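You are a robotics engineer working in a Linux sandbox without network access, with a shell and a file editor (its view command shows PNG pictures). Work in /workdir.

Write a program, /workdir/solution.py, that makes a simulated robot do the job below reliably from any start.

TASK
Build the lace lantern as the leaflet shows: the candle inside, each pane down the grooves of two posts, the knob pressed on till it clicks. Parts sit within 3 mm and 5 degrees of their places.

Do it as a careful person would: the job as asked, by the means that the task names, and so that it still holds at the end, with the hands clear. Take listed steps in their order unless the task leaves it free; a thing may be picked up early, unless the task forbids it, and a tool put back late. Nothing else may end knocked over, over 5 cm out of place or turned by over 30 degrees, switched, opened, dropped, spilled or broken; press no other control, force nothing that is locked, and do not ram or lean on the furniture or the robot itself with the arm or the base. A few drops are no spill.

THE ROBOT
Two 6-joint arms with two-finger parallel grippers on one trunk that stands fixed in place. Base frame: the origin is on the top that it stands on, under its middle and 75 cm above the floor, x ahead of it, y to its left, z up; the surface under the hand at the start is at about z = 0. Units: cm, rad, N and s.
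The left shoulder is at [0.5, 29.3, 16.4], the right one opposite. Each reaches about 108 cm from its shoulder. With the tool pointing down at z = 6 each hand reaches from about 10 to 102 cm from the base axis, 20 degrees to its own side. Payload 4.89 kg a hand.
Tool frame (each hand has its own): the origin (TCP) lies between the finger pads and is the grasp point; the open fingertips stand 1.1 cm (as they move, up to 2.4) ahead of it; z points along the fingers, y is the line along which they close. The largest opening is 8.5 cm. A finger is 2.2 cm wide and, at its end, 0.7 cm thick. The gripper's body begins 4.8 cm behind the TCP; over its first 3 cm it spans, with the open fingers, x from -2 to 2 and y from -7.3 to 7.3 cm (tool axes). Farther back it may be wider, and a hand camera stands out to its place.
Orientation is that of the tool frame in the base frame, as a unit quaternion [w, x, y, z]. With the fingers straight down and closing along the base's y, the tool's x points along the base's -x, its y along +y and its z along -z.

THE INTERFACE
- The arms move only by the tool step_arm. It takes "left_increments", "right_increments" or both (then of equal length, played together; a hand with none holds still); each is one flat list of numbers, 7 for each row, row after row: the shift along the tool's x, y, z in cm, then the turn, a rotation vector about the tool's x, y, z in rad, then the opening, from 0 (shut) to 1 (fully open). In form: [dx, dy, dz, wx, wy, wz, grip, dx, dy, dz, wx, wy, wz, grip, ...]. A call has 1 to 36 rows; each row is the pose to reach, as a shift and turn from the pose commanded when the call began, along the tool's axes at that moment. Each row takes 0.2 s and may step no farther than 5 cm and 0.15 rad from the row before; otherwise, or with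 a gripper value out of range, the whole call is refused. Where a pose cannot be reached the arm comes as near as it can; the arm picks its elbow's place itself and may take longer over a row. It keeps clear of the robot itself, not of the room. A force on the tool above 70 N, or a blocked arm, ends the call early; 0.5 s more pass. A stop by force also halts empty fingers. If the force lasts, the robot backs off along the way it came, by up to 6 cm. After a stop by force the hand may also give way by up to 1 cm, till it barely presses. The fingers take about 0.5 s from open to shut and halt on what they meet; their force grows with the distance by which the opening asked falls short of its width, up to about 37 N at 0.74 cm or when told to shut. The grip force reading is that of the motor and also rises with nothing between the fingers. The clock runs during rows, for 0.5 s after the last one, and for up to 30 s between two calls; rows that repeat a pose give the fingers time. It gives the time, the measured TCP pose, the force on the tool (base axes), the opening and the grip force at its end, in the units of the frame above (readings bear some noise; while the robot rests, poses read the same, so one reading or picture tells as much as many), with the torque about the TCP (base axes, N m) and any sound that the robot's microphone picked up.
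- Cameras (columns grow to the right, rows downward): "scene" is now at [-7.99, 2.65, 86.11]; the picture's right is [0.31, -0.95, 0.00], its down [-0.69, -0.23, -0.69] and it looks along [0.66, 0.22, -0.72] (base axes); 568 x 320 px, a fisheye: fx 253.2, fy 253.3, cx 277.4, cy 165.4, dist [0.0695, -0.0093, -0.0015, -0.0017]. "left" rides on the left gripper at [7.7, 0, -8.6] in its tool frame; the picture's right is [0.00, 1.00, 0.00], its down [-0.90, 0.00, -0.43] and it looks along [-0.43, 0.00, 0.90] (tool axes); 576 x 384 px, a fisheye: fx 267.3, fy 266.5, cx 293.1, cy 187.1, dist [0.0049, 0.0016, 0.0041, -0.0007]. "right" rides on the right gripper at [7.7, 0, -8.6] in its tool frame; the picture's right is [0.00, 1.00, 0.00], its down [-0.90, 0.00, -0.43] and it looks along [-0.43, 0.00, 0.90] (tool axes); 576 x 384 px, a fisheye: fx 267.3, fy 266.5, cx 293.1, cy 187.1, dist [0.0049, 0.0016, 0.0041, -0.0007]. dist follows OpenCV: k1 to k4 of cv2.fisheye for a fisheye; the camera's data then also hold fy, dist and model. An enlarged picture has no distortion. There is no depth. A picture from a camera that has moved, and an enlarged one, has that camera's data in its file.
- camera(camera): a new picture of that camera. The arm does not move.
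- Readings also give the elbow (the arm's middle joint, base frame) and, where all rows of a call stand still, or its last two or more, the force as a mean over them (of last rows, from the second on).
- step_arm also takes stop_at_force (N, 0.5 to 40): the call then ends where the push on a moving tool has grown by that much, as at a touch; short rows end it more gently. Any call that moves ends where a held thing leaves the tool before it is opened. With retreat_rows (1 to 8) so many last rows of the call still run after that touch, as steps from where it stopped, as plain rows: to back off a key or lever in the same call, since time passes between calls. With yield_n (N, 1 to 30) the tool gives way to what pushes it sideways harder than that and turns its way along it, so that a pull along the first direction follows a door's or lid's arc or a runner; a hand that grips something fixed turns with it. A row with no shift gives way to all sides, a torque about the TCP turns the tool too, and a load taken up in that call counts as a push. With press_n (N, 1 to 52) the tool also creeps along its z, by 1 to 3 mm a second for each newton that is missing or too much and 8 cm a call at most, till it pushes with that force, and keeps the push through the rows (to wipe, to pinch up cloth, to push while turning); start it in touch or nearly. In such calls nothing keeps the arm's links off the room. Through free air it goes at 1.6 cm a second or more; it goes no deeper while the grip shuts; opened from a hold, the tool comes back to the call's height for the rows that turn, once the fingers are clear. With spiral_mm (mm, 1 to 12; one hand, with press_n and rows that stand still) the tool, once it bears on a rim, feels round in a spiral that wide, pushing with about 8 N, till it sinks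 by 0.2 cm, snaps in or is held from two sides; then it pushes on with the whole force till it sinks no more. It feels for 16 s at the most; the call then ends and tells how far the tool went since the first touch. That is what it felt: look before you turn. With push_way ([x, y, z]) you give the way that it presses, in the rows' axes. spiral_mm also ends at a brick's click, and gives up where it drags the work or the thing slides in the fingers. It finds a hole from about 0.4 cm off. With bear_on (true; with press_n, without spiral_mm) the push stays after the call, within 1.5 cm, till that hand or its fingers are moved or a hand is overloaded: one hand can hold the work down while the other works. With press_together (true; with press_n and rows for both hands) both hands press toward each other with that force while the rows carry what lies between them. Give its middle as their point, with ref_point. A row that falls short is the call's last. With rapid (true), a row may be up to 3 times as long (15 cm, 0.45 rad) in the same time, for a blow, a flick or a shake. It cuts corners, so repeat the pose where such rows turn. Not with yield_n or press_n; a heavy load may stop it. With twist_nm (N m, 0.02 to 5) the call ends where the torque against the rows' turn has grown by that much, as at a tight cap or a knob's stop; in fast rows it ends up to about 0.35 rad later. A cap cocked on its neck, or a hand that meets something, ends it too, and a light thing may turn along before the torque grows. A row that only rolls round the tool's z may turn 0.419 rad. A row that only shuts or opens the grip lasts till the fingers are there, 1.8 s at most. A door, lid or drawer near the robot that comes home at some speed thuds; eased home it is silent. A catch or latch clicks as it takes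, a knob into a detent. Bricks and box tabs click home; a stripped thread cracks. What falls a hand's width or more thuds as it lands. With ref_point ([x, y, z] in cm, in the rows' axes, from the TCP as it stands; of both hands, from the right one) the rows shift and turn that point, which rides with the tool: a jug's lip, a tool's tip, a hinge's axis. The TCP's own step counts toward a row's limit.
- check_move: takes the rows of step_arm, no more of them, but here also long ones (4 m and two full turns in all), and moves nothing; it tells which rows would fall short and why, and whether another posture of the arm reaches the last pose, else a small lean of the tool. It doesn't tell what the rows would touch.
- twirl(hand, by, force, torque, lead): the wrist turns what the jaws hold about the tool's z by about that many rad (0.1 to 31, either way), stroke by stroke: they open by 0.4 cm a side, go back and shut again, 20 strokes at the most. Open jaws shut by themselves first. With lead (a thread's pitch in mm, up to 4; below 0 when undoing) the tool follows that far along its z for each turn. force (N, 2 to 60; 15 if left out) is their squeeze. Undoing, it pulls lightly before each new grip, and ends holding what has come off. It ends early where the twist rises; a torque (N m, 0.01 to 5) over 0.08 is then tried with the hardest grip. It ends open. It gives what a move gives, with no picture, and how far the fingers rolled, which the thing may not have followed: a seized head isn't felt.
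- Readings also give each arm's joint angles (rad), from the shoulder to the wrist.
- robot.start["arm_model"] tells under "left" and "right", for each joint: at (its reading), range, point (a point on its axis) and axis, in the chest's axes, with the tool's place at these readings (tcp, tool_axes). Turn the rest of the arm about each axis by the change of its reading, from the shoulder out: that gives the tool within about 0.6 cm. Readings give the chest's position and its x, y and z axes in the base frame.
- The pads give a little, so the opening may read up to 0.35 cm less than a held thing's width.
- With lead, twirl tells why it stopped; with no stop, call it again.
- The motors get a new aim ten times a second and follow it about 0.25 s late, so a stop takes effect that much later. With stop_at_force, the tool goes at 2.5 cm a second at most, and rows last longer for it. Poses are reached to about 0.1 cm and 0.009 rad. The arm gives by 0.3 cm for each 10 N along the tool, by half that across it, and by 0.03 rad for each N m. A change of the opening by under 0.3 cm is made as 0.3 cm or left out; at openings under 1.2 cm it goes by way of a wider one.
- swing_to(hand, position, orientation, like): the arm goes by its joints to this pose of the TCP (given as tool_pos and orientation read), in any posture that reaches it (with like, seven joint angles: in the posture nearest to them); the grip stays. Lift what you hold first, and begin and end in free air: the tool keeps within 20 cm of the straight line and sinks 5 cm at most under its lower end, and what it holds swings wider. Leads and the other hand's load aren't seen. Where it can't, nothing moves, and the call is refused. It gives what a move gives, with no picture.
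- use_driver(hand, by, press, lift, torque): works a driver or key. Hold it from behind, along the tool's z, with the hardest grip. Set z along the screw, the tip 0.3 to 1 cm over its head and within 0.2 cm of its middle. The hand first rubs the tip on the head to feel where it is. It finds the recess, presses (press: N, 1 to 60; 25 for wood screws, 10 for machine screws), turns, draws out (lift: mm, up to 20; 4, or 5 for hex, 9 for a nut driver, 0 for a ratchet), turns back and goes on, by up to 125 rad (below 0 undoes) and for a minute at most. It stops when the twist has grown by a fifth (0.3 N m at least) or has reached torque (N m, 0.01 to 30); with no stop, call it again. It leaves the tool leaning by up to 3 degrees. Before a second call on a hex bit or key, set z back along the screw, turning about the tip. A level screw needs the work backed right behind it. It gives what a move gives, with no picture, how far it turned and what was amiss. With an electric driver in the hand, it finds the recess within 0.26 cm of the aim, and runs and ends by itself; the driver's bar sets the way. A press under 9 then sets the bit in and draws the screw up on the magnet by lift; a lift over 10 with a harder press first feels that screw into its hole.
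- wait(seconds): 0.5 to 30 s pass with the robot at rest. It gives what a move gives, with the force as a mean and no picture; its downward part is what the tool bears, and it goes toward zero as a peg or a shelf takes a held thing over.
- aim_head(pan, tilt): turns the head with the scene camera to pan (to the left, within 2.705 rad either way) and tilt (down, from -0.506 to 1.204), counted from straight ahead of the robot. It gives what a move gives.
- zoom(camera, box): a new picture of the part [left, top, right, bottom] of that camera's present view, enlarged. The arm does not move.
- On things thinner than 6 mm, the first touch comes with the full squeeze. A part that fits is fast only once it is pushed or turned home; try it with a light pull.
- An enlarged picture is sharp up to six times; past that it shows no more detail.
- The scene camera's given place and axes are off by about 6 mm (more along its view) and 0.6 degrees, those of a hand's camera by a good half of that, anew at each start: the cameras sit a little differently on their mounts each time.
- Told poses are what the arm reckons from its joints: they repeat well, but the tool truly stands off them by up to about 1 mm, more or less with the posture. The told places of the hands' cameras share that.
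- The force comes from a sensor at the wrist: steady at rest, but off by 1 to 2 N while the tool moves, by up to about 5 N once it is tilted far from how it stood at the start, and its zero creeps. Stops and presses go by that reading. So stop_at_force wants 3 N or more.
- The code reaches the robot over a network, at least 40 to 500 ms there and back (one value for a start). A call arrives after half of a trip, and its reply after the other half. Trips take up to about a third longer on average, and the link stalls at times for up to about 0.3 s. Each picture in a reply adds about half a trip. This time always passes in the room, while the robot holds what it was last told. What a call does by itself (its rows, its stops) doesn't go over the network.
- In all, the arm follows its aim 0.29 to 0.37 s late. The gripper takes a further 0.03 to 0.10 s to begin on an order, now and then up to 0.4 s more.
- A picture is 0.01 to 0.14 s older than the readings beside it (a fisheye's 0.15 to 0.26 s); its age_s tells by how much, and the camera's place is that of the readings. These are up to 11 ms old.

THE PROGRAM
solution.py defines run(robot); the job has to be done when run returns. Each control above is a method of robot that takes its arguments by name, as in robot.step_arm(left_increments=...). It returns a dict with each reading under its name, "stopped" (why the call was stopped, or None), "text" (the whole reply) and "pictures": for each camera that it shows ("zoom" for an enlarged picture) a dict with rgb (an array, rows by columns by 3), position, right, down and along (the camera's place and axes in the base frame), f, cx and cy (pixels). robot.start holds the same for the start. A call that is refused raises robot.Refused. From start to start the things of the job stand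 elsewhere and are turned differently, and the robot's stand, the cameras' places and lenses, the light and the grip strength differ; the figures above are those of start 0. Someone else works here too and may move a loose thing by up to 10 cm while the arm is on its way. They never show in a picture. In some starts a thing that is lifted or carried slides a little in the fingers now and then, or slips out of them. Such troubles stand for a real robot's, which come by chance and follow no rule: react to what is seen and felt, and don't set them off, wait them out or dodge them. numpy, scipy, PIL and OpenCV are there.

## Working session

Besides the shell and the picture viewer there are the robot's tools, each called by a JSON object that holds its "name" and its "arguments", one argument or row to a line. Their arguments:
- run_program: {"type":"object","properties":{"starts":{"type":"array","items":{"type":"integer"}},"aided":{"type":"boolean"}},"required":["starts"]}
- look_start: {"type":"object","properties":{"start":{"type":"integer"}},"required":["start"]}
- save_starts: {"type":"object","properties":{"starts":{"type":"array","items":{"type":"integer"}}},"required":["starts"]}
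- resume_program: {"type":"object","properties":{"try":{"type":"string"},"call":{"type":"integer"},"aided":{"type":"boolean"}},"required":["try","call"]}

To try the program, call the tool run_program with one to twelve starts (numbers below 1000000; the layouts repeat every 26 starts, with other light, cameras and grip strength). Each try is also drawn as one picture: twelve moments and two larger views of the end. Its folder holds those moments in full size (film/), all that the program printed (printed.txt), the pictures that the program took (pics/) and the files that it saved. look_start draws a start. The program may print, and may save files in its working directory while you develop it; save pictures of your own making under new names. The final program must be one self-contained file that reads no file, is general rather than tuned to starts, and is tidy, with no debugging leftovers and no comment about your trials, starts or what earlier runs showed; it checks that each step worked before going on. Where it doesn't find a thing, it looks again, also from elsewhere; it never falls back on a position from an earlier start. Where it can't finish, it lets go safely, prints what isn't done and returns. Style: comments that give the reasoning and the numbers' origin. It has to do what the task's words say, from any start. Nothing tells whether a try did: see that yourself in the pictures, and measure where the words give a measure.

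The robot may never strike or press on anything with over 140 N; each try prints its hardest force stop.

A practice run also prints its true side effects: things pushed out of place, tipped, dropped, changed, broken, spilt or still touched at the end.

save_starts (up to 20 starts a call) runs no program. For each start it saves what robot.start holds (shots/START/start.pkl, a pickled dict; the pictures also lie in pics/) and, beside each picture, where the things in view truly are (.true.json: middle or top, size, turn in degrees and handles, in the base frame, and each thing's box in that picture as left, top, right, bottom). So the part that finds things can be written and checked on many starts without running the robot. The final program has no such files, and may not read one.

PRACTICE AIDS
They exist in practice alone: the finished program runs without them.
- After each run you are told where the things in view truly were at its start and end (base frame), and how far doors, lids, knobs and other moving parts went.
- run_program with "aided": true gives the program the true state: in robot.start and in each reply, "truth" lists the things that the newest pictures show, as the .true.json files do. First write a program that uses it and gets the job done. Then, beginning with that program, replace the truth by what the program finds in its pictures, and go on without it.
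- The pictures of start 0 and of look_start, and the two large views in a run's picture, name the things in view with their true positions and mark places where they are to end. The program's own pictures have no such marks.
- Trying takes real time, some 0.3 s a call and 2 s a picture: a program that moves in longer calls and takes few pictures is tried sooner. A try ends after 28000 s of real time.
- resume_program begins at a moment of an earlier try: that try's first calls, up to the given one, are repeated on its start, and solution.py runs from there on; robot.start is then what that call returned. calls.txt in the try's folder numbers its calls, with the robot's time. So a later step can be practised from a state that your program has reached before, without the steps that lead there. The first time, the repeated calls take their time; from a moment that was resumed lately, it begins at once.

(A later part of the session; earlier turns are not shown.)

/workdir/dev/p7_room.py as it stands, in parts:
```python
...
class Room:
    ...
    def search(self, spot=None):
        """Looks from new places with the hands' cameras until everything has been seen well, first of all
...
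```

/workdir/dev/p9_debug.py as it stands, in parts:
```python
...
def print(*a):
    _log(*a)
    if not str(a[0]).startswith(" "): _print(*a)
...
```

{"name": "run_program", "arguments": {
  "starts": [105,106,107,108,109,110,111,112,113,114,115,116]
}}

```text
start 105: the program ran to its end; ended at 474 s after 329 calls; force stops 0; side effects: none; picture: runs/035_start105/film.png
truly, at the start (base frame, cm): lantern base middle [30.5, -4.2, 1.1], turned -79.0 degrees; candle cup middle [13.4, 29.4, 0.9], turned -164.0 degrees; flameless candle middle [7.1, 22.5, 3.2], turned 37.0 degrees; corner post middle [14.0, 12.2, 8.0], turned -97.0 degrees; lace pane middle [26.4, -23.7, 6.6], turned -81.0 degrees; corner post middle [20.0, 11.5, 8.0], turned -7.0 degrees; lace pane middle [30.8, -23.0, 6.6], turned -81.0 degrees; corner post middle [13.3, 6.2, 8.0], turned -97.0 degrees; lace pane middle [35.3, -22.3, 6.6], turned -81.0 degrees; corner post middle [19.2, 5.5, 8.0], turned 173.0 degrees; lace pane middle [39.7, -21.6, 6.6], turned -81.0 degrees; top frame middle [37.9, 21.9, 0.6], turned -63.0 degrees; lantern roof middle [43.7, -36.6, 3.5], turned -149.0 degrees; leaflet middle [60.2, -1.3, 13.3], turned -80.0 degrees
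truly, at the end (base frame, cm): lantern base middle [30.5, -4.2, 1.1], turned -79.0 degrees; candle cup middle [30.5, -4.2, 2.5], turned 177.0 degrees; flameless candle middle [30.5, -4.2, 5.6], turned -12.0 degrees; corner post middle [36.6, -8.3, 8.0], turned 100.0 degrees; lace pane middle [31.5, -9.3, 8.2], turned 11.0 degrees; corner post middle [26.4, -10.3, 8.0], turned 11.0 degrees; lace pane middle [29.5, 0.9, 8.2], turned 11.0 degrees; corner post middle [24.4, -0.1, 8.0], turned -79.0 degrees; lace pane middle [25.4, -5.3, 8.2], turned -79.0 degrees; corner post middle [34.6, 1.9, 8.0], turned -169.0 degrees; lace pane middle [35.6, -3.2, 8.2], turned -79.0 degrees; top frame middle [30.6, -4.2, 14.8], turned -79.0 degrees; lantern roof middle [30.5, -4.3, 18.1], turned -79.0 degrees; roof knob middle [30.5, -4.3, 22.2], turned 1.0 degrees; pane rack middle [33.1, -22.6, 1.5], turned -81.0 degrees; leaflet middle [60.2, -1.3, 13.3], turned -80.0 degrees
The lantern is built, and the knob has clicked.
END real 449 cpu 59 pics 93

start 106: the program ran to its end; ended at 580 s after 322 calls; force stops 0; side effects: none; picture: runs/035_start106/film.png
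truly, at the start (base frame, cm): lantern base middle [30.5, -11.3, 1.1], turned -79.0 degrees; candle cup middle [24.2, 26.6, 0.9], turned 2.0 degrees; flameless candle middle [12.9, 27.2, 3.2], turned 18.0 degrees; corner post middle [16.6, 12.0, 8.0], turned -107.0 degrees; lace pane middle [26.5, -30.1, 6.6], turned -79.0 degrees; corner post middle [22.3, 10.3, 8.0], turned -17.0 degrees; lace pane middle [30.9, -29.3, 6.6], turned -79.0 degrees; corner post middle [14.8, 6.3, 8.0], turned -107.0 degrees; lace pane middle [35.3, -28.4, 6.6], turned -79.0 degrees; corner post middle [20.6, 4.5, 8.0], turned 163.0 degrees; lace pane middle [39.7, -27.6, 6.6], turned -79.0 degrees; top frame middle [39.4, 11.0, 0.6], turned -77.0 degrees; lantern roof middle [32.4, -54.4, 3.5], turned -127.0 degrees; roof knob middle [7.9, -17.0, 1.6], turned -172.0 degrees; leaflet middle [62.2, -13.8, 13.3], turned -75.0 degrees; pane rack middle [33.1, -28.9, 1.5], turned -79.0 degrees
truly, at the end (base frame, cm): lantern base middle [30.5, -11.3, 1.1], turned -79.0 degrees; candle cup middle [30.5, -11.3, 2.5], turned -47.0 degrees; flameless candle middle [30.6, -11.3, 5.6], turned -30.0 degrees; corner post middle [26.4, -17.4, 8.0], turned 10.0 degrees; lace pane middle [31.6, -16.4, 8.2], turned 11.0 degrees; corner post middle [24.4, -7.2, 8.0], turned -79.0 degrees; lace pane middle [29.5, -6.2, 8.2], turned 11.0 degrees; corner post middle [34.6, -5.2, 8.0], turned -169.0 degrees; lace pane middle [25.4, -12.3, 8.2], turned -79.0 degrees; corner post middle [36.6, -15.4, 8.0], turned 101.0 degrees; top frame middle [30.6, -11.3, 14.8], turned -79.0 degrees; lantern roof middle [30.6, -11.3, 18.1], turned -79.0 degrees; roof knob middle [30.6, -11.3, 22.2], turned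 169.0 degrees; pane rack middle [33.1, -28.9, 1.5], turned -79.0 degrees; leaflet middle [62.2, -13.8, 13.3], turned -75.0 degrees; post board middle [18.6, 8.3, 1.1], turned -107.0 degrees
The lantern is built, and the knob has clicked.
END real 481 cpu 56 pics 90

start 107: the program ran to its end; ended at 548 s after 328 calls; force stops 0; side effects: none; picture: runs/035_start107/film.png
truly, at the start (base frame, cm): lantern base middle [7.7, -15.7, 1.1], turned 48.0 degrees; candle cup middle [0.8, 23.6, 0.9], turned -62.0 degrees; flameless candle middle [21.6, -3.6, 3.2], turned -98.0 degrees; corner post middle [13.4, 14.6, 8.0], turned -77.0 degrees; lace pane middle [22.7, -29.8, 6.6], turned -70.0 degrees; corner post middle [19.2, 15.9, 8.0], turned 13.0 degrees; lace pane middle [26.9, -28.3, 6.6], turned -70.0 degrees; corner post middle [14.7, 8.7, 8.0], turned -77.0 degrees; lace pane middle [31.2, -26.7, 6.6], turned -70.0 degrees; corner post middle [20.6, 10.1, 8.0], turned -167.0 degrees; lace pane middle [35.4, -25.1, 6.6], turned -70.0 degrees; top frame middle [30.7, 17.3, 0.6], turned -85.0 degrees; lantern roof middle [35.7, -47.0, 3.5], turned 88.0 degrees; roof knob middle [38.6, -18.6, 1.6], turned -121.0 degrees; leaflet middle [54.1, 3.3, 13.3], turned -78.0 degrees
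truly, at the end (base frame, cm): lantern base middle [7.7, -15.7, 1.1], turned 48.0 degrees; candle cup middle [7.6, -15.7, 2.5], turned -45.0 degrees; flameless candle middle [7.7, -15.8, 5.6], turned -110.0 degrees; corner post middle [0.3, -16.0, 8.0], turned -42.0 degrees; lace pane middle [3.8, -12.2, 8.2], turned -133.0 degrees; corner post middle [8.0, -23.1, 8.0], turned 47.0 degrees; lace pane middle [11.5, -19.2, 8.2], turned -133.0 degrees; corner post middle [7.3, -8.4, 8.0], turned -132.0 degrees; lace pane middle [11.2, -11.9, 8.2], turned -43.0 degrees; corner post middle [15.0, -15.4, 8.0], turned 138.0 degrees; lace pane middle [4.1, -19.5, 8.2], turned -43.0 degrees; top frame middle [7.7, -15.8, 14.8], turned -132.0 degrees; lantern roof middle [7.6, -15.8, 18.1], turned 48.0 degrees; roof knob middle [7.6, -15.8, 22.2], turned -134.0 degrees; pane rack middle [29.1, -27.5, 1.5], turned -69.0 degrees
The lantern is built, and the knob has clicked.
END real 479 cpu 56 pics 92

start 108: the program ran to its end; ended at 575 s after 355 calls; force stops 0; side effects: none; picture: runs/035_start108/film.png
truly, at the start (base frame, cm): lantern base middle [32.4, -2.4, 1.1], turned -59.0 degrees; candle cup middle [13.1, 30.1, 0.9], turned -93.0 degrees; flameless candle middle [28.6, 16.3, 3.2], turned -16.0 degrees; corner post middle [9.9, 11.2, 8.0], turned -73.0 degrees; lace pane middle [24.5, -19.1, 6.6], turned -110.0 degrees; corner post middle [15.6, 13.0, 8.0], turned 17.0 degrees; lace pane middle [28.8, -20.6, 6.6], turned -110.0 degrees; corner post middle [11.7, 5.5, 8.0], turned -73.0 degrees; lace pane middle [33.0, -22.1, 6.6], turned -110.0 degrees; corner post middle [17.4, 7.3, 8.0], turned -163.0 degrees; lace pane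 middle [37.2, -23.6, 6.6], turned -110.0 degrees; top frame middle [42.8, 24.2, 0.6], turned -36.0 degrees; lantern roof middle [53.6, -38.9, 3.5], turned -158.0 degrees; roof knob middle [23.8, -32.4, 1.6], turned -117.0 degrees; leaflet middle [58.4, -7.2, 13.3], turned -65.0 degrees; pane rack middle [30.9, -21.3, 1.5], turned -110.0 degrees
truly, at the end (base frame, cm): lantern base middle [32.4, -2.4, 1.1], turned -59.0 degrees; candle cup middle [32.4, -2.5, 2.5], turned -93.0 degrees; flameless candle middle [32.5, -2.5, 5.6], turned -17.0 degrees; corner post middle [39.5, -4.2, 8.0], turned 120.0 degrees; lace pane middle [35.0, -6.9, 8.2], turned -149.0 degrees; corner post middle [30.6, -9.5, 8.0], turned 31.0 degrees; lace pane middle [29.7, 2.1, 8.2], turned -149.0 degrees; corner post middle [25.2, -0.6, 8.0], turned -59.0 degrees; lace pane middle [36.8, 0.2, 8.2], turned -59.0 degrees; corner post middle [34.2, 4.7, 8.0], turned -149.0 degrees; lace pane middle [27.9, -5.0, 8.2], turned -59.0 degrees; top frame middle [32.4, -2.4, 14.8], turned -60.0 degrees; lantern roof middle [32.4, -2.3, 18.1], turned -149.0 degrees; roof knob middle [32.4, -2.3, 22.2], turned -86.0 degrees; post board middle [13.8, 9.0, 1.1], turned -72.0 degrees; leaflet middle [58.4, -7.2, 13.3], turned -65.0 degrees
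Trying again: the candle isn't where it was.
The lantern is built, and the knob has clicked.
END real 485 cpu 60 pics 100

start 109: the program ran to its end; ended at 451 s after 322 calls; force stops 0; side effects: none; picture: runs/035_start109/film.png
truly, at the start (base frame, cm): lantern base middle [34.1, -14.8, 1.1], turned -79.0 degrees; candle cup middle [11.5, 19.9, 0.9], turned 119.0 degrees; flameless candle middle [13.9, -7.1, 3.2], turned 17.0 degrees; corner post middle [22.3, 5.6, 8.0], turned -76.0 degrees; lace pane middle [32.6, -40.1, 6.6], turned -66.0 degrees; corner post middle [28.1, 7.0, 8.0], turned 14.0 degrees; lace pane middle [36.7, -38.2, 6.6], turned -66.0 degrees; corner post middle [23.7, -0.2, 8.0], turned -76.0 degrees; lace pane middle [40.8, -36.4, 6.6], turned -66.0 degrees; corner post middle [29.6, 1.2, 8.0], turned -166.0 degrees; lace pane middle [44.9, -34.5, 6.6], turned -66.0 degrees; top frame middle [41.7, 6.0, 0.6], turned -79.0 degrees; lantern roof middle [55.2, -49.9, 3.5], turned 58.0 degrees; roof knob middle [38.5, -52.0, 1.6], turned -124.0 degrees; leaflet middle [62.0, -9.5, 13.3], turned -77.0 degrees; pane rack middle [38.8, -37.3, 1.5], turned -66.0 degrees
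truly, at the end (base frame, cm): lantern base middle [34.1, -14.8, 1.1], turned -79.0 degrees; candle cup middle [34.0, -14.8, 2.5], turned 69.0 degrees; flameless candle middle [33.9, -14.9, 5.6], turned -2.0 degrees; corner post middle [40.2, -18.9, 8.0], turned 101.0 degrees; lace pane middle [29.0, -15.8, 8.2], turned -79.0 degrees; corner post middle [30.0, -20.9, 8.0], turned 10.0 degrees; lace pane middle [39.1, -13.8, 8.2], turned -79.0 degrees; corner post middle [28.0, -10.7, 8.0], turned -79.0 degrees; lace pane middle [35.1, -19.9, 8.2], turned 11.0 degrees; corner post middle [38.2, -8.7, 8.0], turned -169.0 degrees; lace pane middle [33.1, -9.7, 8.2], turned 11.0 degrees; top frame middle [34.0, -14.8, 14.8], turned -79.0 degrees; lantern roof middle [34.1, -14.8, 18.1], turned 101.0 degrees; roof knob middle [34.1, -14.8, 22.2], turned -53.0 degrees; leaflet middle [62.0, -9.5, 13.3], turned -77.0 degrees; post board middle [25.9, 3.4, 1.1], turned -76.0 degrees
The lantern is built, and the knob has clicked.
END real 445 cpu 57 pics 92

start 110: the program ran to its end; ended at 518 s after 351 calls; force stops 0; side effects: none; picture: runs/035_start110/film.png
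truly, at the start (base frame, cm): lantern base middle [17.1, -19.0, 1.1], turned -3.0 degrees; candle cup middle [9.3, 3.8, 0.9], turned 158.0 degrees; flameless candle middle [45.8, 26.7, 3.2], turned 77.0 degrees; corner post middle [23.4, 4.3, 8.0], turned -67.0 degrees; lace pane middle [31.5, -34.3, 6.6], turned -46.0 degrees; corner post middle [28.9, 6.7, 8.0], turned 23.0 degrees; lace pane middle [34.7, -31.1, 6.6], turned -46.0 degrees; corner post middle [25.7, -1.2, 8.0], turned -67.0 degrees; lace pane middle [38.0, -28.0, 6.6], turned -46.0 degrees; corner post middle [31.3, 1.2, 8.0], turned -157.0 degrees; lace pane middle [41.2, -24.9, 6.6], turned -46.0 degrees; top frame middle [39.5, 9.6, 0.6], turned -75.0 degrees; lantern roof middle [30.1, -59.0, 3.5], turned -42.0 degrees; roof knob middle [33.9, -46.0, 1.6], turned 24.0 degrees; pane rack middle [36.3, -29.6, 1.5], turned -46.0 degrees; leaflet middle [61.5, -9.4, 13.3], turned -87.0 degrees
truly, at the end (base frame, cm): lantern base middle [17.1, -19.0, 1.1], turned -3.0 degrees; candle cup middle [17.1, -19.1, 2.5], turned 3.0 degrees; flameless candle middle [17.1, -19.2, 5.6], turned 15.0 degrees; corner post middle [22.1, -24.5, 8.0], turned 88.0 degrees; lace pane middle [16.8, -24.3, 8.2], turned -2.0 degrees; corner post middle [11.7, -24.0, 8.0], turned -3.0 degrees; lace pane middle [17.3, -13.9, 8.2], turned -3.0 degrees; corner post middle [12.1, -13.6, 8.0], turned -92.0 degrees; lace pane middle [22.3, -19.3, 8.2], turned -93.0 degrees; corner post middle [22.5, -14.1, 8.0], turned 178.0 degrees; lace pane middle [11.9, -18.8, 8.2], turned -92.0 degrees; top frame middle [17.1, -19.1, 14.8], turned -93.0 degrees; lantern roof middle [17.1, -19.1, 18.1], turned -3.0 degrees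; roof knob middle [17.1, -19.1, 22.2], turned 28.0 degrees; pane rack middle [36.3, -29.6, 1.5], turned -46.0 degrees; post board middle [27.4, 2.6, 1.1], turned -67.0 degrees
Trying again: the roof isn't where it was.
The lantern is built, and the knob has clicked.
END real 507 cpu 70 pics 99

start 111: the program ran to its end; ended at 521 s after 346 calls; force stops 0; side effects: none; picture: runs/035_start111/film.png
truly, at the start (base frame, cm): lantern base middle [30.5, -4.2, 1.1], turned -79.0 degrees; candle cup middle [16.8, 29.5, 0.9], turned 104.0 degrees; flameless candle middle [13.3, -10.3, 3.2], turned 18.0 degrees; corner post middle [18.9, 16.1, 8.0], turned -59.0 degrees; lace pane middle [27.7, -25.4, 6.6], turned -76.0 degrees; corner post middle [24.1, 19.2, 8.0], turned 31.0 degrees; lace pane middle [32.1, -24.3, 6.6], turned -76.0 degrees; corner post middle [22.0, 11.0, 8.0], turned -59.0 degrees; lace pane middle [36.5, -23.2, 6.6], turned -76.0 degrees; corner post middle [27.2, 14.1, 8.0], turned -149.0 degrees; lace pane middle [40.8, -22.1, 6.6], turned -76.0 degrees; top frame middle [36.5, 30.2, 0.6], turned -110.0 degrees; lantern roof middle [39.3, -44.1, 3.5], turned -144.0 degrees; roof knob middle [8.9, -22.4, 1.6], turned -167.0 degrees; leaflet middle [59.9, 0.8, 13.3], turned -74.0 degrees; pane rack middle [34.3, -23.8, 1.5], turned -76.0 degrees
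truly, at the end (base frame, cm): lantern base middle [30.5, -4.2, 1.1], turned -79.0 degrees; candle cup middle [30.5, -4.2, 2.5], turned 84.0 degrees; flameless candle middle [30.4, -4.2, 5.6], turned -1.0 degrees; corner post middle [36.6, -8.3, 8.0], turned 101.0 degrees; lace pane middle [31.5, -9.3, 8.2], turned 11.0 degrees; corner post middle [26.4, -10.3, 8.0], turned 11.0 degrees; lace pane middle [29.5, 0.9, 8.2], turned 11.0 degrees; corner post middle [24.4, -0.1, 8.0], turned -79.0 degrees; lace pane middle [25.4, -5.2, 8.2], turned -79.0 degrees; corner post middle [34.6, 1.9, 8.0], turned -169.0 degrees; lace pane middle [35.6, -3.2, 8.2], turned -79.0 degrees; top frame middle [30.5, -4.3, 14.8], turned -169.0 degrees; lantern roof middle [30.6, -4.3, 18.1], turned -79.0 degrees; roof knob middle [30.6, -4.3, 22.2], turned -126.0 degrees; leaflet middle [59.9, 0.8, 13.3], turned -74.0 degrees; pane rack middle [34.3, -23.7, 1.5], turned -76.0 degrees
The lantern is built, and the knob has clicked.
END real 459 cpu 59 pics 100

start 112: the program ran to its end; ended at 480 s after 351 calls; force stops 0; side effects: none; picture: runs/035_start112/film.png
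truly, at the start (base frame, cm): lantern base middle [19.6, -19.0, 1.1], turned 117.0 degrees; candle cup middle [26.4, 21.0, 0.9], turned 163.0 degrees; flameless candle middle [12.2, 9.7, 3.2], turned 70.0 degrees; corner post middle [25.0, 3.5, 8.0], turned -77.0 degrees; lace pane middle [29.2, -31.5, 6.6], turned -89.0 degrees; corner post middle [30.8, 4.8, 8.0], turned 13.0 degrees; lace pane middle [33.7, -31.4, 6.6], turned -89.0 degrees; corner post middle [26.3, -2.4, 8.0], turned -77.0 degrees; lace pane middle [38.2, -31.3, 6.6], turned -89.0 degrees; corner post middle [32.1, -1.1, 8.0], turned -167.0 degrees; lace pane middle [42.7, -31.3, 6.6], turned -89.0 degrees; top frame middle [41.7, 6.0, 0.6], turned -79.0 degrees; lantern roof middle [42.5, -52.4, 3.5], turned -82.0 degrees; roof knob middle [27.6, -41.9, 1.6], turned -76.0 degrees; leaflet middle [62.7, -13.5, 13.3], turned -84.0 degrees; post board middle [28.6, 1.2, 1.1], turned -77.0 degrees
truly, at the end (base frame, cm): lantern base middle [19.6, -19.0, 1.1], turned 117.0 degrees; candle cup middle [19.5, -19.0, 2.5], turned 130.0 degrees; flameless candle middle [19.5, -18.9, 5.6], turned 67.0 degrees; lace pane middle [24.2, -16.7, 8.2], turned -63.0 degrees; corner post middle [17.3, -26.1, 8.0], turned 27.0 degrees; lace pane middle [15.0, -21.4, 8.2], turned -63.0 degrees; corner post middle [12.6, -16.8, 8.0], turned -62.0 degrees; lace pane middle [17.2, -14.4, 8.2], turned -153.0 degrees; corner post middle [21.8, -12.0, 8.0], turned -153.0 degrees; lace pane middle [22.0, -23.6, 8.2], turned -153.0 degrees; top frame middle [19.6, -19.1, 14.8], turned -153.0 degrees; lantern roof middle [19.5, -19.1, 18.1], turned -153.0 degrees; roof knob middle [19.5, -19.1, 22.2], turned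 -79.0 degrees; pane rack middle [36.0, -31.4, 1.5], turned -89.0 degrees; post board middle [28.6, 1.1, 1.1], turned -77.0 degrees
The lantern is built, and the knob has clicked.
END real 474 cpu 58 pics 113

start 113: the program ran to its end; ended at 614 s after 366 calls; force stops 0; side effects: none; picture: runs/035_start113/film.png
truly, at the start (base frame, cm): lantern base middle [30.5, -11.3, 1.1], turned -79.0 degrees; candle cup middle [25.9, 33.9, 0.9], turned -158.0 degrees; flameless candle middle [7.9, 27.5, 3.2], turned -157.0 degrees; corner post middle [15.1, 9.2, 8.0], turned -81.0 degrees; lace pane middle [24.0, -37.5, 6.6], turned -57.0 degrees; corner post middle [21.0, 10.1, 8.0], turned 9.0 degrees; lace pane middle [27.8, -35.1, 6.6], turned -57.0 degrees; corner post middle [16.0, 3.3, 8.0], turned -81.0 degrees; lace pane middle [31.5, -32.6, 6.6], turned -57.0 degrees; corner post middle [21.9, 4.2, 8.0], turned -171.0 degrees; lace pane middle [35.3, -30.2, 6.6], turned -57.0 degrees; top frame middle [39.4, 21.7, 0.6], turned 31.0 degrees; lantern roof middle [43.6, -42.5, 3.5], turned 70.0 degrees; roof knob middle [19.7, -48.0, 1.6], turned -13.0 degrees; leaflet middle [53.5, -8.8, 13.3], turned -88.0 degrees; pane rack middle [29.6, -33.9, 1.5], turned -57.0 degrees
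truly, at the end (base frame, cm): lantern base middle [30.5, -11.3, 1.1], turned -79.0 degrees; candle cup middle [30.5, -11.3, 2.5], turned 153.0 degrees; flameless candle middle [30.6, -11.4, 5.6], turned -146.0 degrees; corner post middle [34.6, -5.2, 8.0], turned -168.0 degrees; lace pane middle [31.5, -16.3, 8.2], turned 11.0 degrees; corner post middle [26.4, -17.4, 8.0], turned 11.0 degrees; lace pane middle [35.6, -10.3, 8.2], turned -79.0 degrees; corner post middle [24.4, -7.2, 8.0], turned -79.0 degrees; lace pane middle [25.4, -12.2, 8.2], turned -79.0 degrees; corner post middle [36.6, -15.4, 8.0], turned 101.0 degrees; lace pane middle [29.5, -6.1, 8.2], turned 11.0 degrees; top frame middle [30.6, -11.3, 14.8], turned 11.0 degrees; lantern roof middle [30.6, -11.3, 18.1], turned 101.0 degrees; roof knob middle [30.6, -11.3, 22.2], turned 58.0 degrees; leaflet middle [53.5, -8.8, 13.3], turned -88.0 degrees; post board middle [18.5, 6.7, 1.1], turned -82.0 degrees
Trying again: the pane left the fingers.
The lantern is built, and the knob has clicked.
END real 521 cpu 68 pics 101

start 114: the program ran to its end; ended at 537 s after 333 calls; force stops 0; side effects: none; picture: runs/035_start114/film.png
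truly, at the start (base frame, cm): lantern base middle [30.5, -4.2, 1.1], turned -79.0 degrees; candle cup middle [19.0, 28.9, 0.9], turned -175.0 degrees; flameless candle middle [41.5, 34.0, 3.2], turned 111.0 degrees; corner post middle [12.2, 13.3, 8.0], turned -46.0 degrees; lace pane middle [17.1, -24.5, 6.6], turned -60.0 degrees; corner post middle [16.5, 17.5, 8.0], turned 44.0 degrees; lace pane middle [21.0, -22.3, 6.6], turned -60.0 degrees; corner post middle [16.4, 9.0, 8.0], turned -46.0 degrees; lace pane middle [24.9, -20.0, 6.6], turned -60.0 degrees; corner post middle [20.7, 13.2, 8.0], turned -136.0 degrees; lace pane middle [28.8, -17.7, 6.6], turned -60.0 degrees; top frame middle [38.2, 16.6, 0.6], turned -79.0 degrees; lantern roof middle [37.3, -42.4, 3.5], turned 120.0 degrees; roof knob middle [43.5, -22.1, 1.6], turned 140.0 degrees; leaflet middle [59.0, 4.8, 13.3], turned -84.0 degrees; pane rack middle [22.8, -21.3, 1.5], turned -60.0 degrees
truly, at the end (base frame, cm): lantern base middle [30.5, -4.2, 1.1], turned -79.0 degrees; candle cup middle [30.6, -4.2, 2.5], turned 136.0 degrees; flameless candle middle [30.6, -4.2, 5.6], turned 92.0 degrees; corner post middle [36.6, -8.4, 8.0], turned 101.0 degrees; corner post middle [26.4, -10.3, 8.0], turned 11.0 degrees; lace pane middle [29.5, 1.0, 8.2], turned 11.0 degrees; corner post middle [24.4, -0.1, 8.0], turned -79.0 degrees; lace pane middle [25.4, -5.2, 8.2], turned -79.0 degrees; corner post middle [34.6, 1.9, 8.0], turned -169.0 degrees; lace pane middle [35.6, -3.3, 8.2], turned -79.0 degrees; top frame middle [30.5, -4.2, 14.8], turned -79.0 degrees; lantern roof middle [30.6, -4.2, 18.1], turned -169.0 degrees; roof knob middle [30.6, -4.2, 22.2], turned -179.0 degrees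; pane rack middle [22.9, -21.3, 1.5], turned -60.0 degrees; leaflet middle [59.0, 4.8, 13.3], turned -84.0 degrees; post board middle [16.5, 13.3, 1.1], turned -46.0 degrees
Trying again: the cup isn't where it was.
The lantern is built, and the knob has clicked.
END real 476 cpu 59 pics 93

start 115: the program ran to its end; ended at 569 s after 341 calls; force stops 0; side effects: none; picture: runs/035_start115/film.png
truly, at the start (base frame, cm): lantern base middle [27.0, -7.8, 1.1], turned -79.0 degrees; candle cup middle [17.9, 34.8, 0.9], turned -159.0 degrees; flameless candle middle [43.3, 29.6, 3.2], turned -10.0 degrees; corner post middle [14.8, 16.6, 8.0], turned -90.0 degrees; lace pane middle [14.8, -24.7, 6.6], turned -102.0 degrees; corner post middle [20.8, 16.6, 8.0], turned 0.0 degrees; lace pane middle [19.2, -25.7, 6.6], turned -102.0 degrees; corner post middle [14.8, 10.6, 8.0], turned -90.0 degrees; lace pane middle [23.6, -26.7, 6.6], turned -102.0 degrees; corner post middle [20.8, 10.6, 8.0], turned 180.0 degrees; lace pane middle [28.0, -27.7, 6.6], turned -102.0 degrees; top frame middle [34.6, 13.1, 0.6], turned -79.0 degrees; lantern roof middle [38.7, -34.5, 3.5], turned -138.0 degrees; roof knob middle [25.6, -38.7, 1.6], turned 76.0 degrees; leaflet middle [57.1, -1.6, 13.3], turned -77.0 degrees; pane rack middle [21.2, -26.1, 1.5], turned -102.0 degrees
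truly, at the end (base frame, cm): lantern base middle [27.0, -7.8, 1.1], turned -79.0 degrees; candle cup middle [26.9, -7.7, 2.5], turned 144.0 degrees; flameless candle middle [26.9, -7.6, 5.6], turned -29.0 degrees; corner post middle [33.1, -11.9, 8.0], turned 101.0 degrees; lace pane middle [26.1, -2.7, 8.2], turned -169.0 degrees; corner post middle [22.9, -13.9, 8.0], turned 11.0 degrees; lace pane middle [28.0, -12.9, 8.2], turned -169.0 degrees; corner post middle [20.9, -3.7, 8.0], turned -79.0 degrees; lace pane middle [22.0, -8.8, 8.2], turned -79.0 degrees; corner post middle [31.1, -1.7, 8.0], turned -169.0 degrees; lace pane middle [32.1, -6.8, 8.2], turned -79.0 degrees; top frame middle [27.0, -7.8, 14.8], turned -79.0 degrees; lantern roof middle [27.0, -7.8, 18.1], turned -79.0 degrees; roof knob middle [27.0, -7.8, 22.2], turned 86.0 degrees; leaflet middle [57.1, -1.6, 13.3], turned -77.0 degrees; pane rack middle [21.5, -26.2, 1.5], turned -102.0 degrees
Trying again: the cup isn't where it was.
The lantern is built, and the knob has clicked.
END real 498 cpu 60 pics 95

start 116: the program ran to its end; ended at 474 s after 335 calls; force stops 0; side effects: none; picture: runs/035_start116/film.png
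truly, at the start (base frame, cm): lantern base middle [13.7, -10.7, 1.1], turned 41.0 degrees; candle cup middle [29.9, 30.0, 0.9], turned -146.0 degrees; flameless candle middle [7.1, 24.0, 3.2], turned -151.0 degrees; corner post middle [17.3, 10.4, 8.0], turned -68.0 degrees; lace pane middle [30.7, -28.7, 6.6], turned -42.0 degrees; corner post middle [22.9, 12.7, 8.0], turned 22.0 degrees; lace pane middle [33.7, -25.4, 6.6], turned -42.0 degrees; corner post middle [19.6, 4.9, 8.0], turned -68.0 degrees; lace pane middle [36.7, -22.0, 6.6], turned -42.0 degrees; corner post middle [25.1, 7.1, 8.0], turned -158.0 degrees; lace pane middle [39.7, -18.7, 6.6], turned -42.0 degrees; top frame middle [38.5, 2.0, 0.6], turned -77.0 degrees; lantern roof middle [41.4, -43.9, 3.5], turned -80.0 degrees; roof knob middle [49.6, -32.4, 1.6], turned -95.0 degrees; leaflet middle [60.3, -4.8, 13.3], turned -78.0 degrees; pane rack middle [35.2, -23.7, 1.5], turned -42.0 degrees
truly, at the end (base frame, cm): lantern base middle [13.7, -10.7, 1.1], turned 41.0 degrees; candle cup middle [13.7, -10.7, 2.5], turned -165.0 degrees; flameless candle middle [13.7, -10.7, 5.6], turned -169.0 degrees; corner post middle [21.0, -11.2, 8.0], turned 131.0 degrees; lace pane middle [9.8, -14.1, 8.2], turned -48.0 degrees; corner post middle [13.2, -18.1, 8.0], turned 40.0 degrees; lace pane middle [17.1, -14.6, 8.2], turned 41.0 degrees; corner post middle [6.3, -10.2, 8.0], turned -48.0 degrees; lace pane middle [10.2, -6.8, 8.2], turned 41.0 degrees; corner post middle [14.1, -3.3, 8.0], turned -138.0 degrees; lace pane middle [17.6, -7.2, 8.2], turned -49.0 degrees; top frame middle [13.7, -10.7, 14.8], turned -49.0 degrees; lantern roof middle [13.7, -10.6, 18.1], turned 41.0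 degrees; roof knob middle [13.7, -10.6, 22.2], turned -23.0 degrees; post board middle [21.2, 8.8, 1.1], turned -68.0 degrees
The lantern is built, and the knob has clicked.
END real 463 cpu 60 pics 102
```

```bash
cd /workdir/runs; n=$(grep -n "left the fingers" 035_start113/log.txt | head -1 | cut -d: -f1); sed -n "$((n-7)),$((n+22))p" 035_start113/log.txt | cut -c1-200; grep -h "CHECK\|out of reach" 035*/log.txt | cut -c1-200; grep "e_held" 035*/log.txt | python3 -c "
import sys,re
for l in sys.stdin:
    m=re.search(r'fit ([\d.]+).*? d \[\s*(\S+)\s+(\S+)\s+(\S+?)\s*\]',l)
    if abs(float(m[4]))>0.5 or float(m[1])<0.45: print(l[:140].strip())"
```

```text
 324.9 c205    confirm pane fit 0.69 True col 0.83
 324.9 c205 STATE pane
 324.9 c205 fetch pane right [31.57 -32.61 11.09 yaw 122.9 tilt 0.2]
 329.1 c208   anding#82 p70 pane rackx4 fit 0.76 col 0.96 d [-0.05  0.07 -0.  ] [0. 0. 0.] -> [29.63 -33.87 -0.00 yaw 123.1 tilt 0.0]
 334.0 c211   stored#83 p71 panex1 fit 0.77 col 0.89 d [ 0.03 -0.06  0.03] [-0. -2.  0.] -> [31.55 -32.61 0.64 yaw 123.0 tilt 0.2]
 341.9 c215   STOP stopped in row 8 (right hand): the held thing left the tool; the commanded pose is now the measured one
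 343.6 c216    slipped, width 0.0
 343.6 c216 Trying again: the pane left the fingers.
 347.0 c220   low_up#84 p72 pane rackx4 fit 0.72 col 0.96 d [ 0.03 -0.05  0.  ] [ 0.  0. -0.] -> [29.66 -33.81 0.00 yaw 123.1 tilt 0.0]
 347.0 c220   low_up#85 p72 panex1 fit 0.79 col 0.89 d [ 0.   -0.02  0.01] [ 1.  2. -1.] -> [31.53 -32.59 0.61 yaw 123.1 tilt 0.1]
 347.0 c220    confirm pane fit 0.79 True col 0.89
 347.0 c220 STATE pane
 347.0 c220 fetch pane left [31.54 -32.58 11.08 yaw 123.1 tilt 0.0]
 367.3 c227   anding#86 p73 pane rackx4 fit 0.70 col 0.96 d [0.1  0.09 0.05] [0. 0. 0.] -> [29.52 -33.78 0.05 yaw 123.1 tilt 0.0]
 372.2 c230   stored#87 p74 panex1 fit 0.76 col 0.89 d [-0.03 -0.01  0.06] [ 2. -2. -3.] -> [31.43 -32.58 0.67 yaw 123.0 tilt 0.3]
 380.4 c234 deliver pane left to base width 0.29 [25.36 -12.23 12.68 yaw 100.9 tilt 0.0]
 384.4 c237   e_held#88 p75 panex1 fit 0.62 col 0.78 d [ 0.   -0.01 -0.01] [1. 1. 0.] -> [25.31 -12.22 18.92 yaw 101.0 tilt 0.4]
 384.4 c237   low_up#89 p75 basex8 fit 0.58 col 0.81 d [-0.06  0.02  0.  ] [ 0.  0. -0.] -> [30.41 -11.24 0.00 yaw 10.9 tilt 0.0]
 389.3 c240   e_held#90 p76 panex1 fit 0.64 col 0.78 d [-0.01 -0.01 -0.01] [-0.  0.  1.] -> [25.20 -12.27 15.91 yaw 101.1 tilt 0.1]
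 389.3 c240   low_up#91 p76 basex8 fit 0.58 col 0.79 d [-0.02  0.01  0.  ] [ 0.  0. -1.] -> [30.39 -11.23 0.00 yaw 10.8 tilt 0.0]
 403.6 c244    touched pane proud 0.08 aside (0, 0) force [ 0.5 -0.1  1.2]
 407.2 c247   low_up#92 p77 basex9 fit 0.51 col 0.64 d [ 0.03 -0.    0.  ] [ 0.  0. -0.] -> [30.42 -11.23 0.00 yaw 10.8 tilt 0.0]
 407.2 c247   low_up#93 p77 panex1 fit 0.71 col 0.83 d [-0.   -0.    0.05] [ 4. -0.  2.] -> [25.31 -12.18 2.25 yaw 100.9 tilt 0.2]
 407.2 c247    confirm pane fit 0.71 True col 0.83
 407.2 c247 STATE pane
 407.2 c247 fetch pane left [27.67 -35.06 11.08 yaw 122.9 tilt 0.2]
 411.0 c250   anding#94 p78 pane rackx3 fit 0.73 col 0.94 d [-0.06  0.05  0.06] [ 0.  0. -0.] -> [29.51 -33.86 0.06 yaw 123.1 tilt 0.0]
 415.1 c253   stored#95 p79 panex1 fit 0.73 col 0.89 d [ 0.   -0.06  0.09] [-1. -1.  1.] -> [27.67 -35.07 0.69 yaw 123.1 tilt 0.2]
 423.6 c257 deliver pane left to base width 0.29 [35.52 -10.25 12.68 yaw 100.8 tilt 0.0]
 427.7 c260   e_held#96 p80 panex1 fit 0.64 col 0.67 d [0.09 0.01 1.49] [-0. -1. -1.] -> [35.49 -10.21 17.49 yaw 100.8 tilt 0.0]
035_start106/log.txt: 112.8 c74   e_held#31 p35 candlex1 fit 0.44 col -0.46 d [ 0.02  0.   -0.02] [-1.  2. -0.] -> [30.52 -11.39 4.61 yaw -4
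035_start108/log.txt: 123.8 c97   e_held#44 p45 candlex1 fit 0.44 col 0.27 d [-0.   -0.02 -0.02] [2. 1. 1.] -> [32.41 -2.30 4.75 yaw 0.5 til
035_start109/log.txt:  80.5 c71   e_held#32 p36 candlex1 fit 0.43 col 0.20 d [-0.12 -0.01 -0.04] [-2. -2. -0.] -> [34.13 -14.74 7.78 yaw -18
035_start110/log.txt: 163.8 c119   e_held#47 p48 postx1 fit 0.68 col 0.80 d [ 0.08 -0.03  0.51] [ 3.  5. -4.] -> [22.50 -14.16 5.68 yaw 177.
035_start113/log.txt: 427.7 c260   e_held#96 p80 panex1 fit 0.64 col 0.67 d [0.09 0.01 1.49] [-0. -1. -1.] -> [35.49 -10.21 17.49 yaw 100.8
035_start113/log.txt: 522.9 c312   e_held#112 p90 framex1 fit 0.53 col 0.92 d [-0.04  0.    0.8 ] [-11.  -3.  -1.] -> [30.45 -11.27 18.63 ya
035_start115/log.txt: 260.0 c172   e_held#66 p59 postx1 fit 0.67 col 0.80 d [-0.   -0.05  0.63] [ 3. -0.  3.] -> [33.09 -11.72 5.53 yaw 100.
035_start115/log.txt: 395.6 c243   e_held#90 p74 panex1 fit 0.74 col 0.78 d [-0.01 -0.01  0.52] [ 2. -0.  2.] -> [27.98 -12.85 18.36 yaw 11.
035_start116/log.txt:  91.0 c85   e_held#42 p46 candlex1 fit 0.44 col -0.40 d [ 0.01 -0.01 -0.02] [-1. -0.  0.] -> [13.66 -10.71 4.68 yaw -1
```

```bash
cd /workdir/runs; python3 - <<'E'
import glob,re
for f in sorted(glob.glob('0[23]*_start*/log.txt')):
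    L=open(f).read()
    if 'DROP' in L or 'mount' not in L: continue
    ls=L.split('\n')
    for i,l in enumerate(ls):
        if 'left the fingers' in l:
            j=max(k for k in range(i) if re.search(' (fetch|deliver) ',ls[k]))
            dt=float(l.split()[0])-float(ls[j].split()[0])
            so=next((x for x in ls[i:i+40] if 'SOUGHT' in x or 'confirm' in x and 'True' in x and float(x.split('fit ')[1][:4])>0.45),'')
            print(f[:-8],ls[j].split()[2:4],f'{dt:.0f}s',so[12:110],'| OK' if 'is built' in L else '| FAIL')
E
```

```text
025_start15 ['deliver', 'roof'] 2s  | FAIL
025_start40 ['fetch', 'frame'] 16s  | FAIL
025_start6 ['fetch', 'cup'] 17s   confirm cup fit 0.75 True | FAIL
025_start6 ['fetch', 'roof'] 19s  | FAIL
029_start78 ['fetch', 'cup'] 28s OUGHT cup [21.56 34.84 0.05 yaw -36.1 tilt 0.2] true tilt 0 middle [21.55 34.84  0.9 ] looks 4 | OK
033_start117 ['deliver', 'frame'] 6s SOUGHT frame [29.94 4.67 14.64 yaw -168.7 tilt 6.5] true tilt 6 middle [29.95  4.6  15.24] looks 4 | OK
033_start95 ['deliver', 'knob'] 4s  | FAIL
033_start97 ['deliver', 'knob'] 4s SOUGHT knob [9.86 -28.04 -0.17 yaw 148.6 tilt 14.3] true tilt 14 middle [ 10.19 -28.24   1.35] loo | FAIL
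035_start113 ['fetch', 'pane'] 19s    confirm pane fit 0.79 True col 0.89 | OK
```

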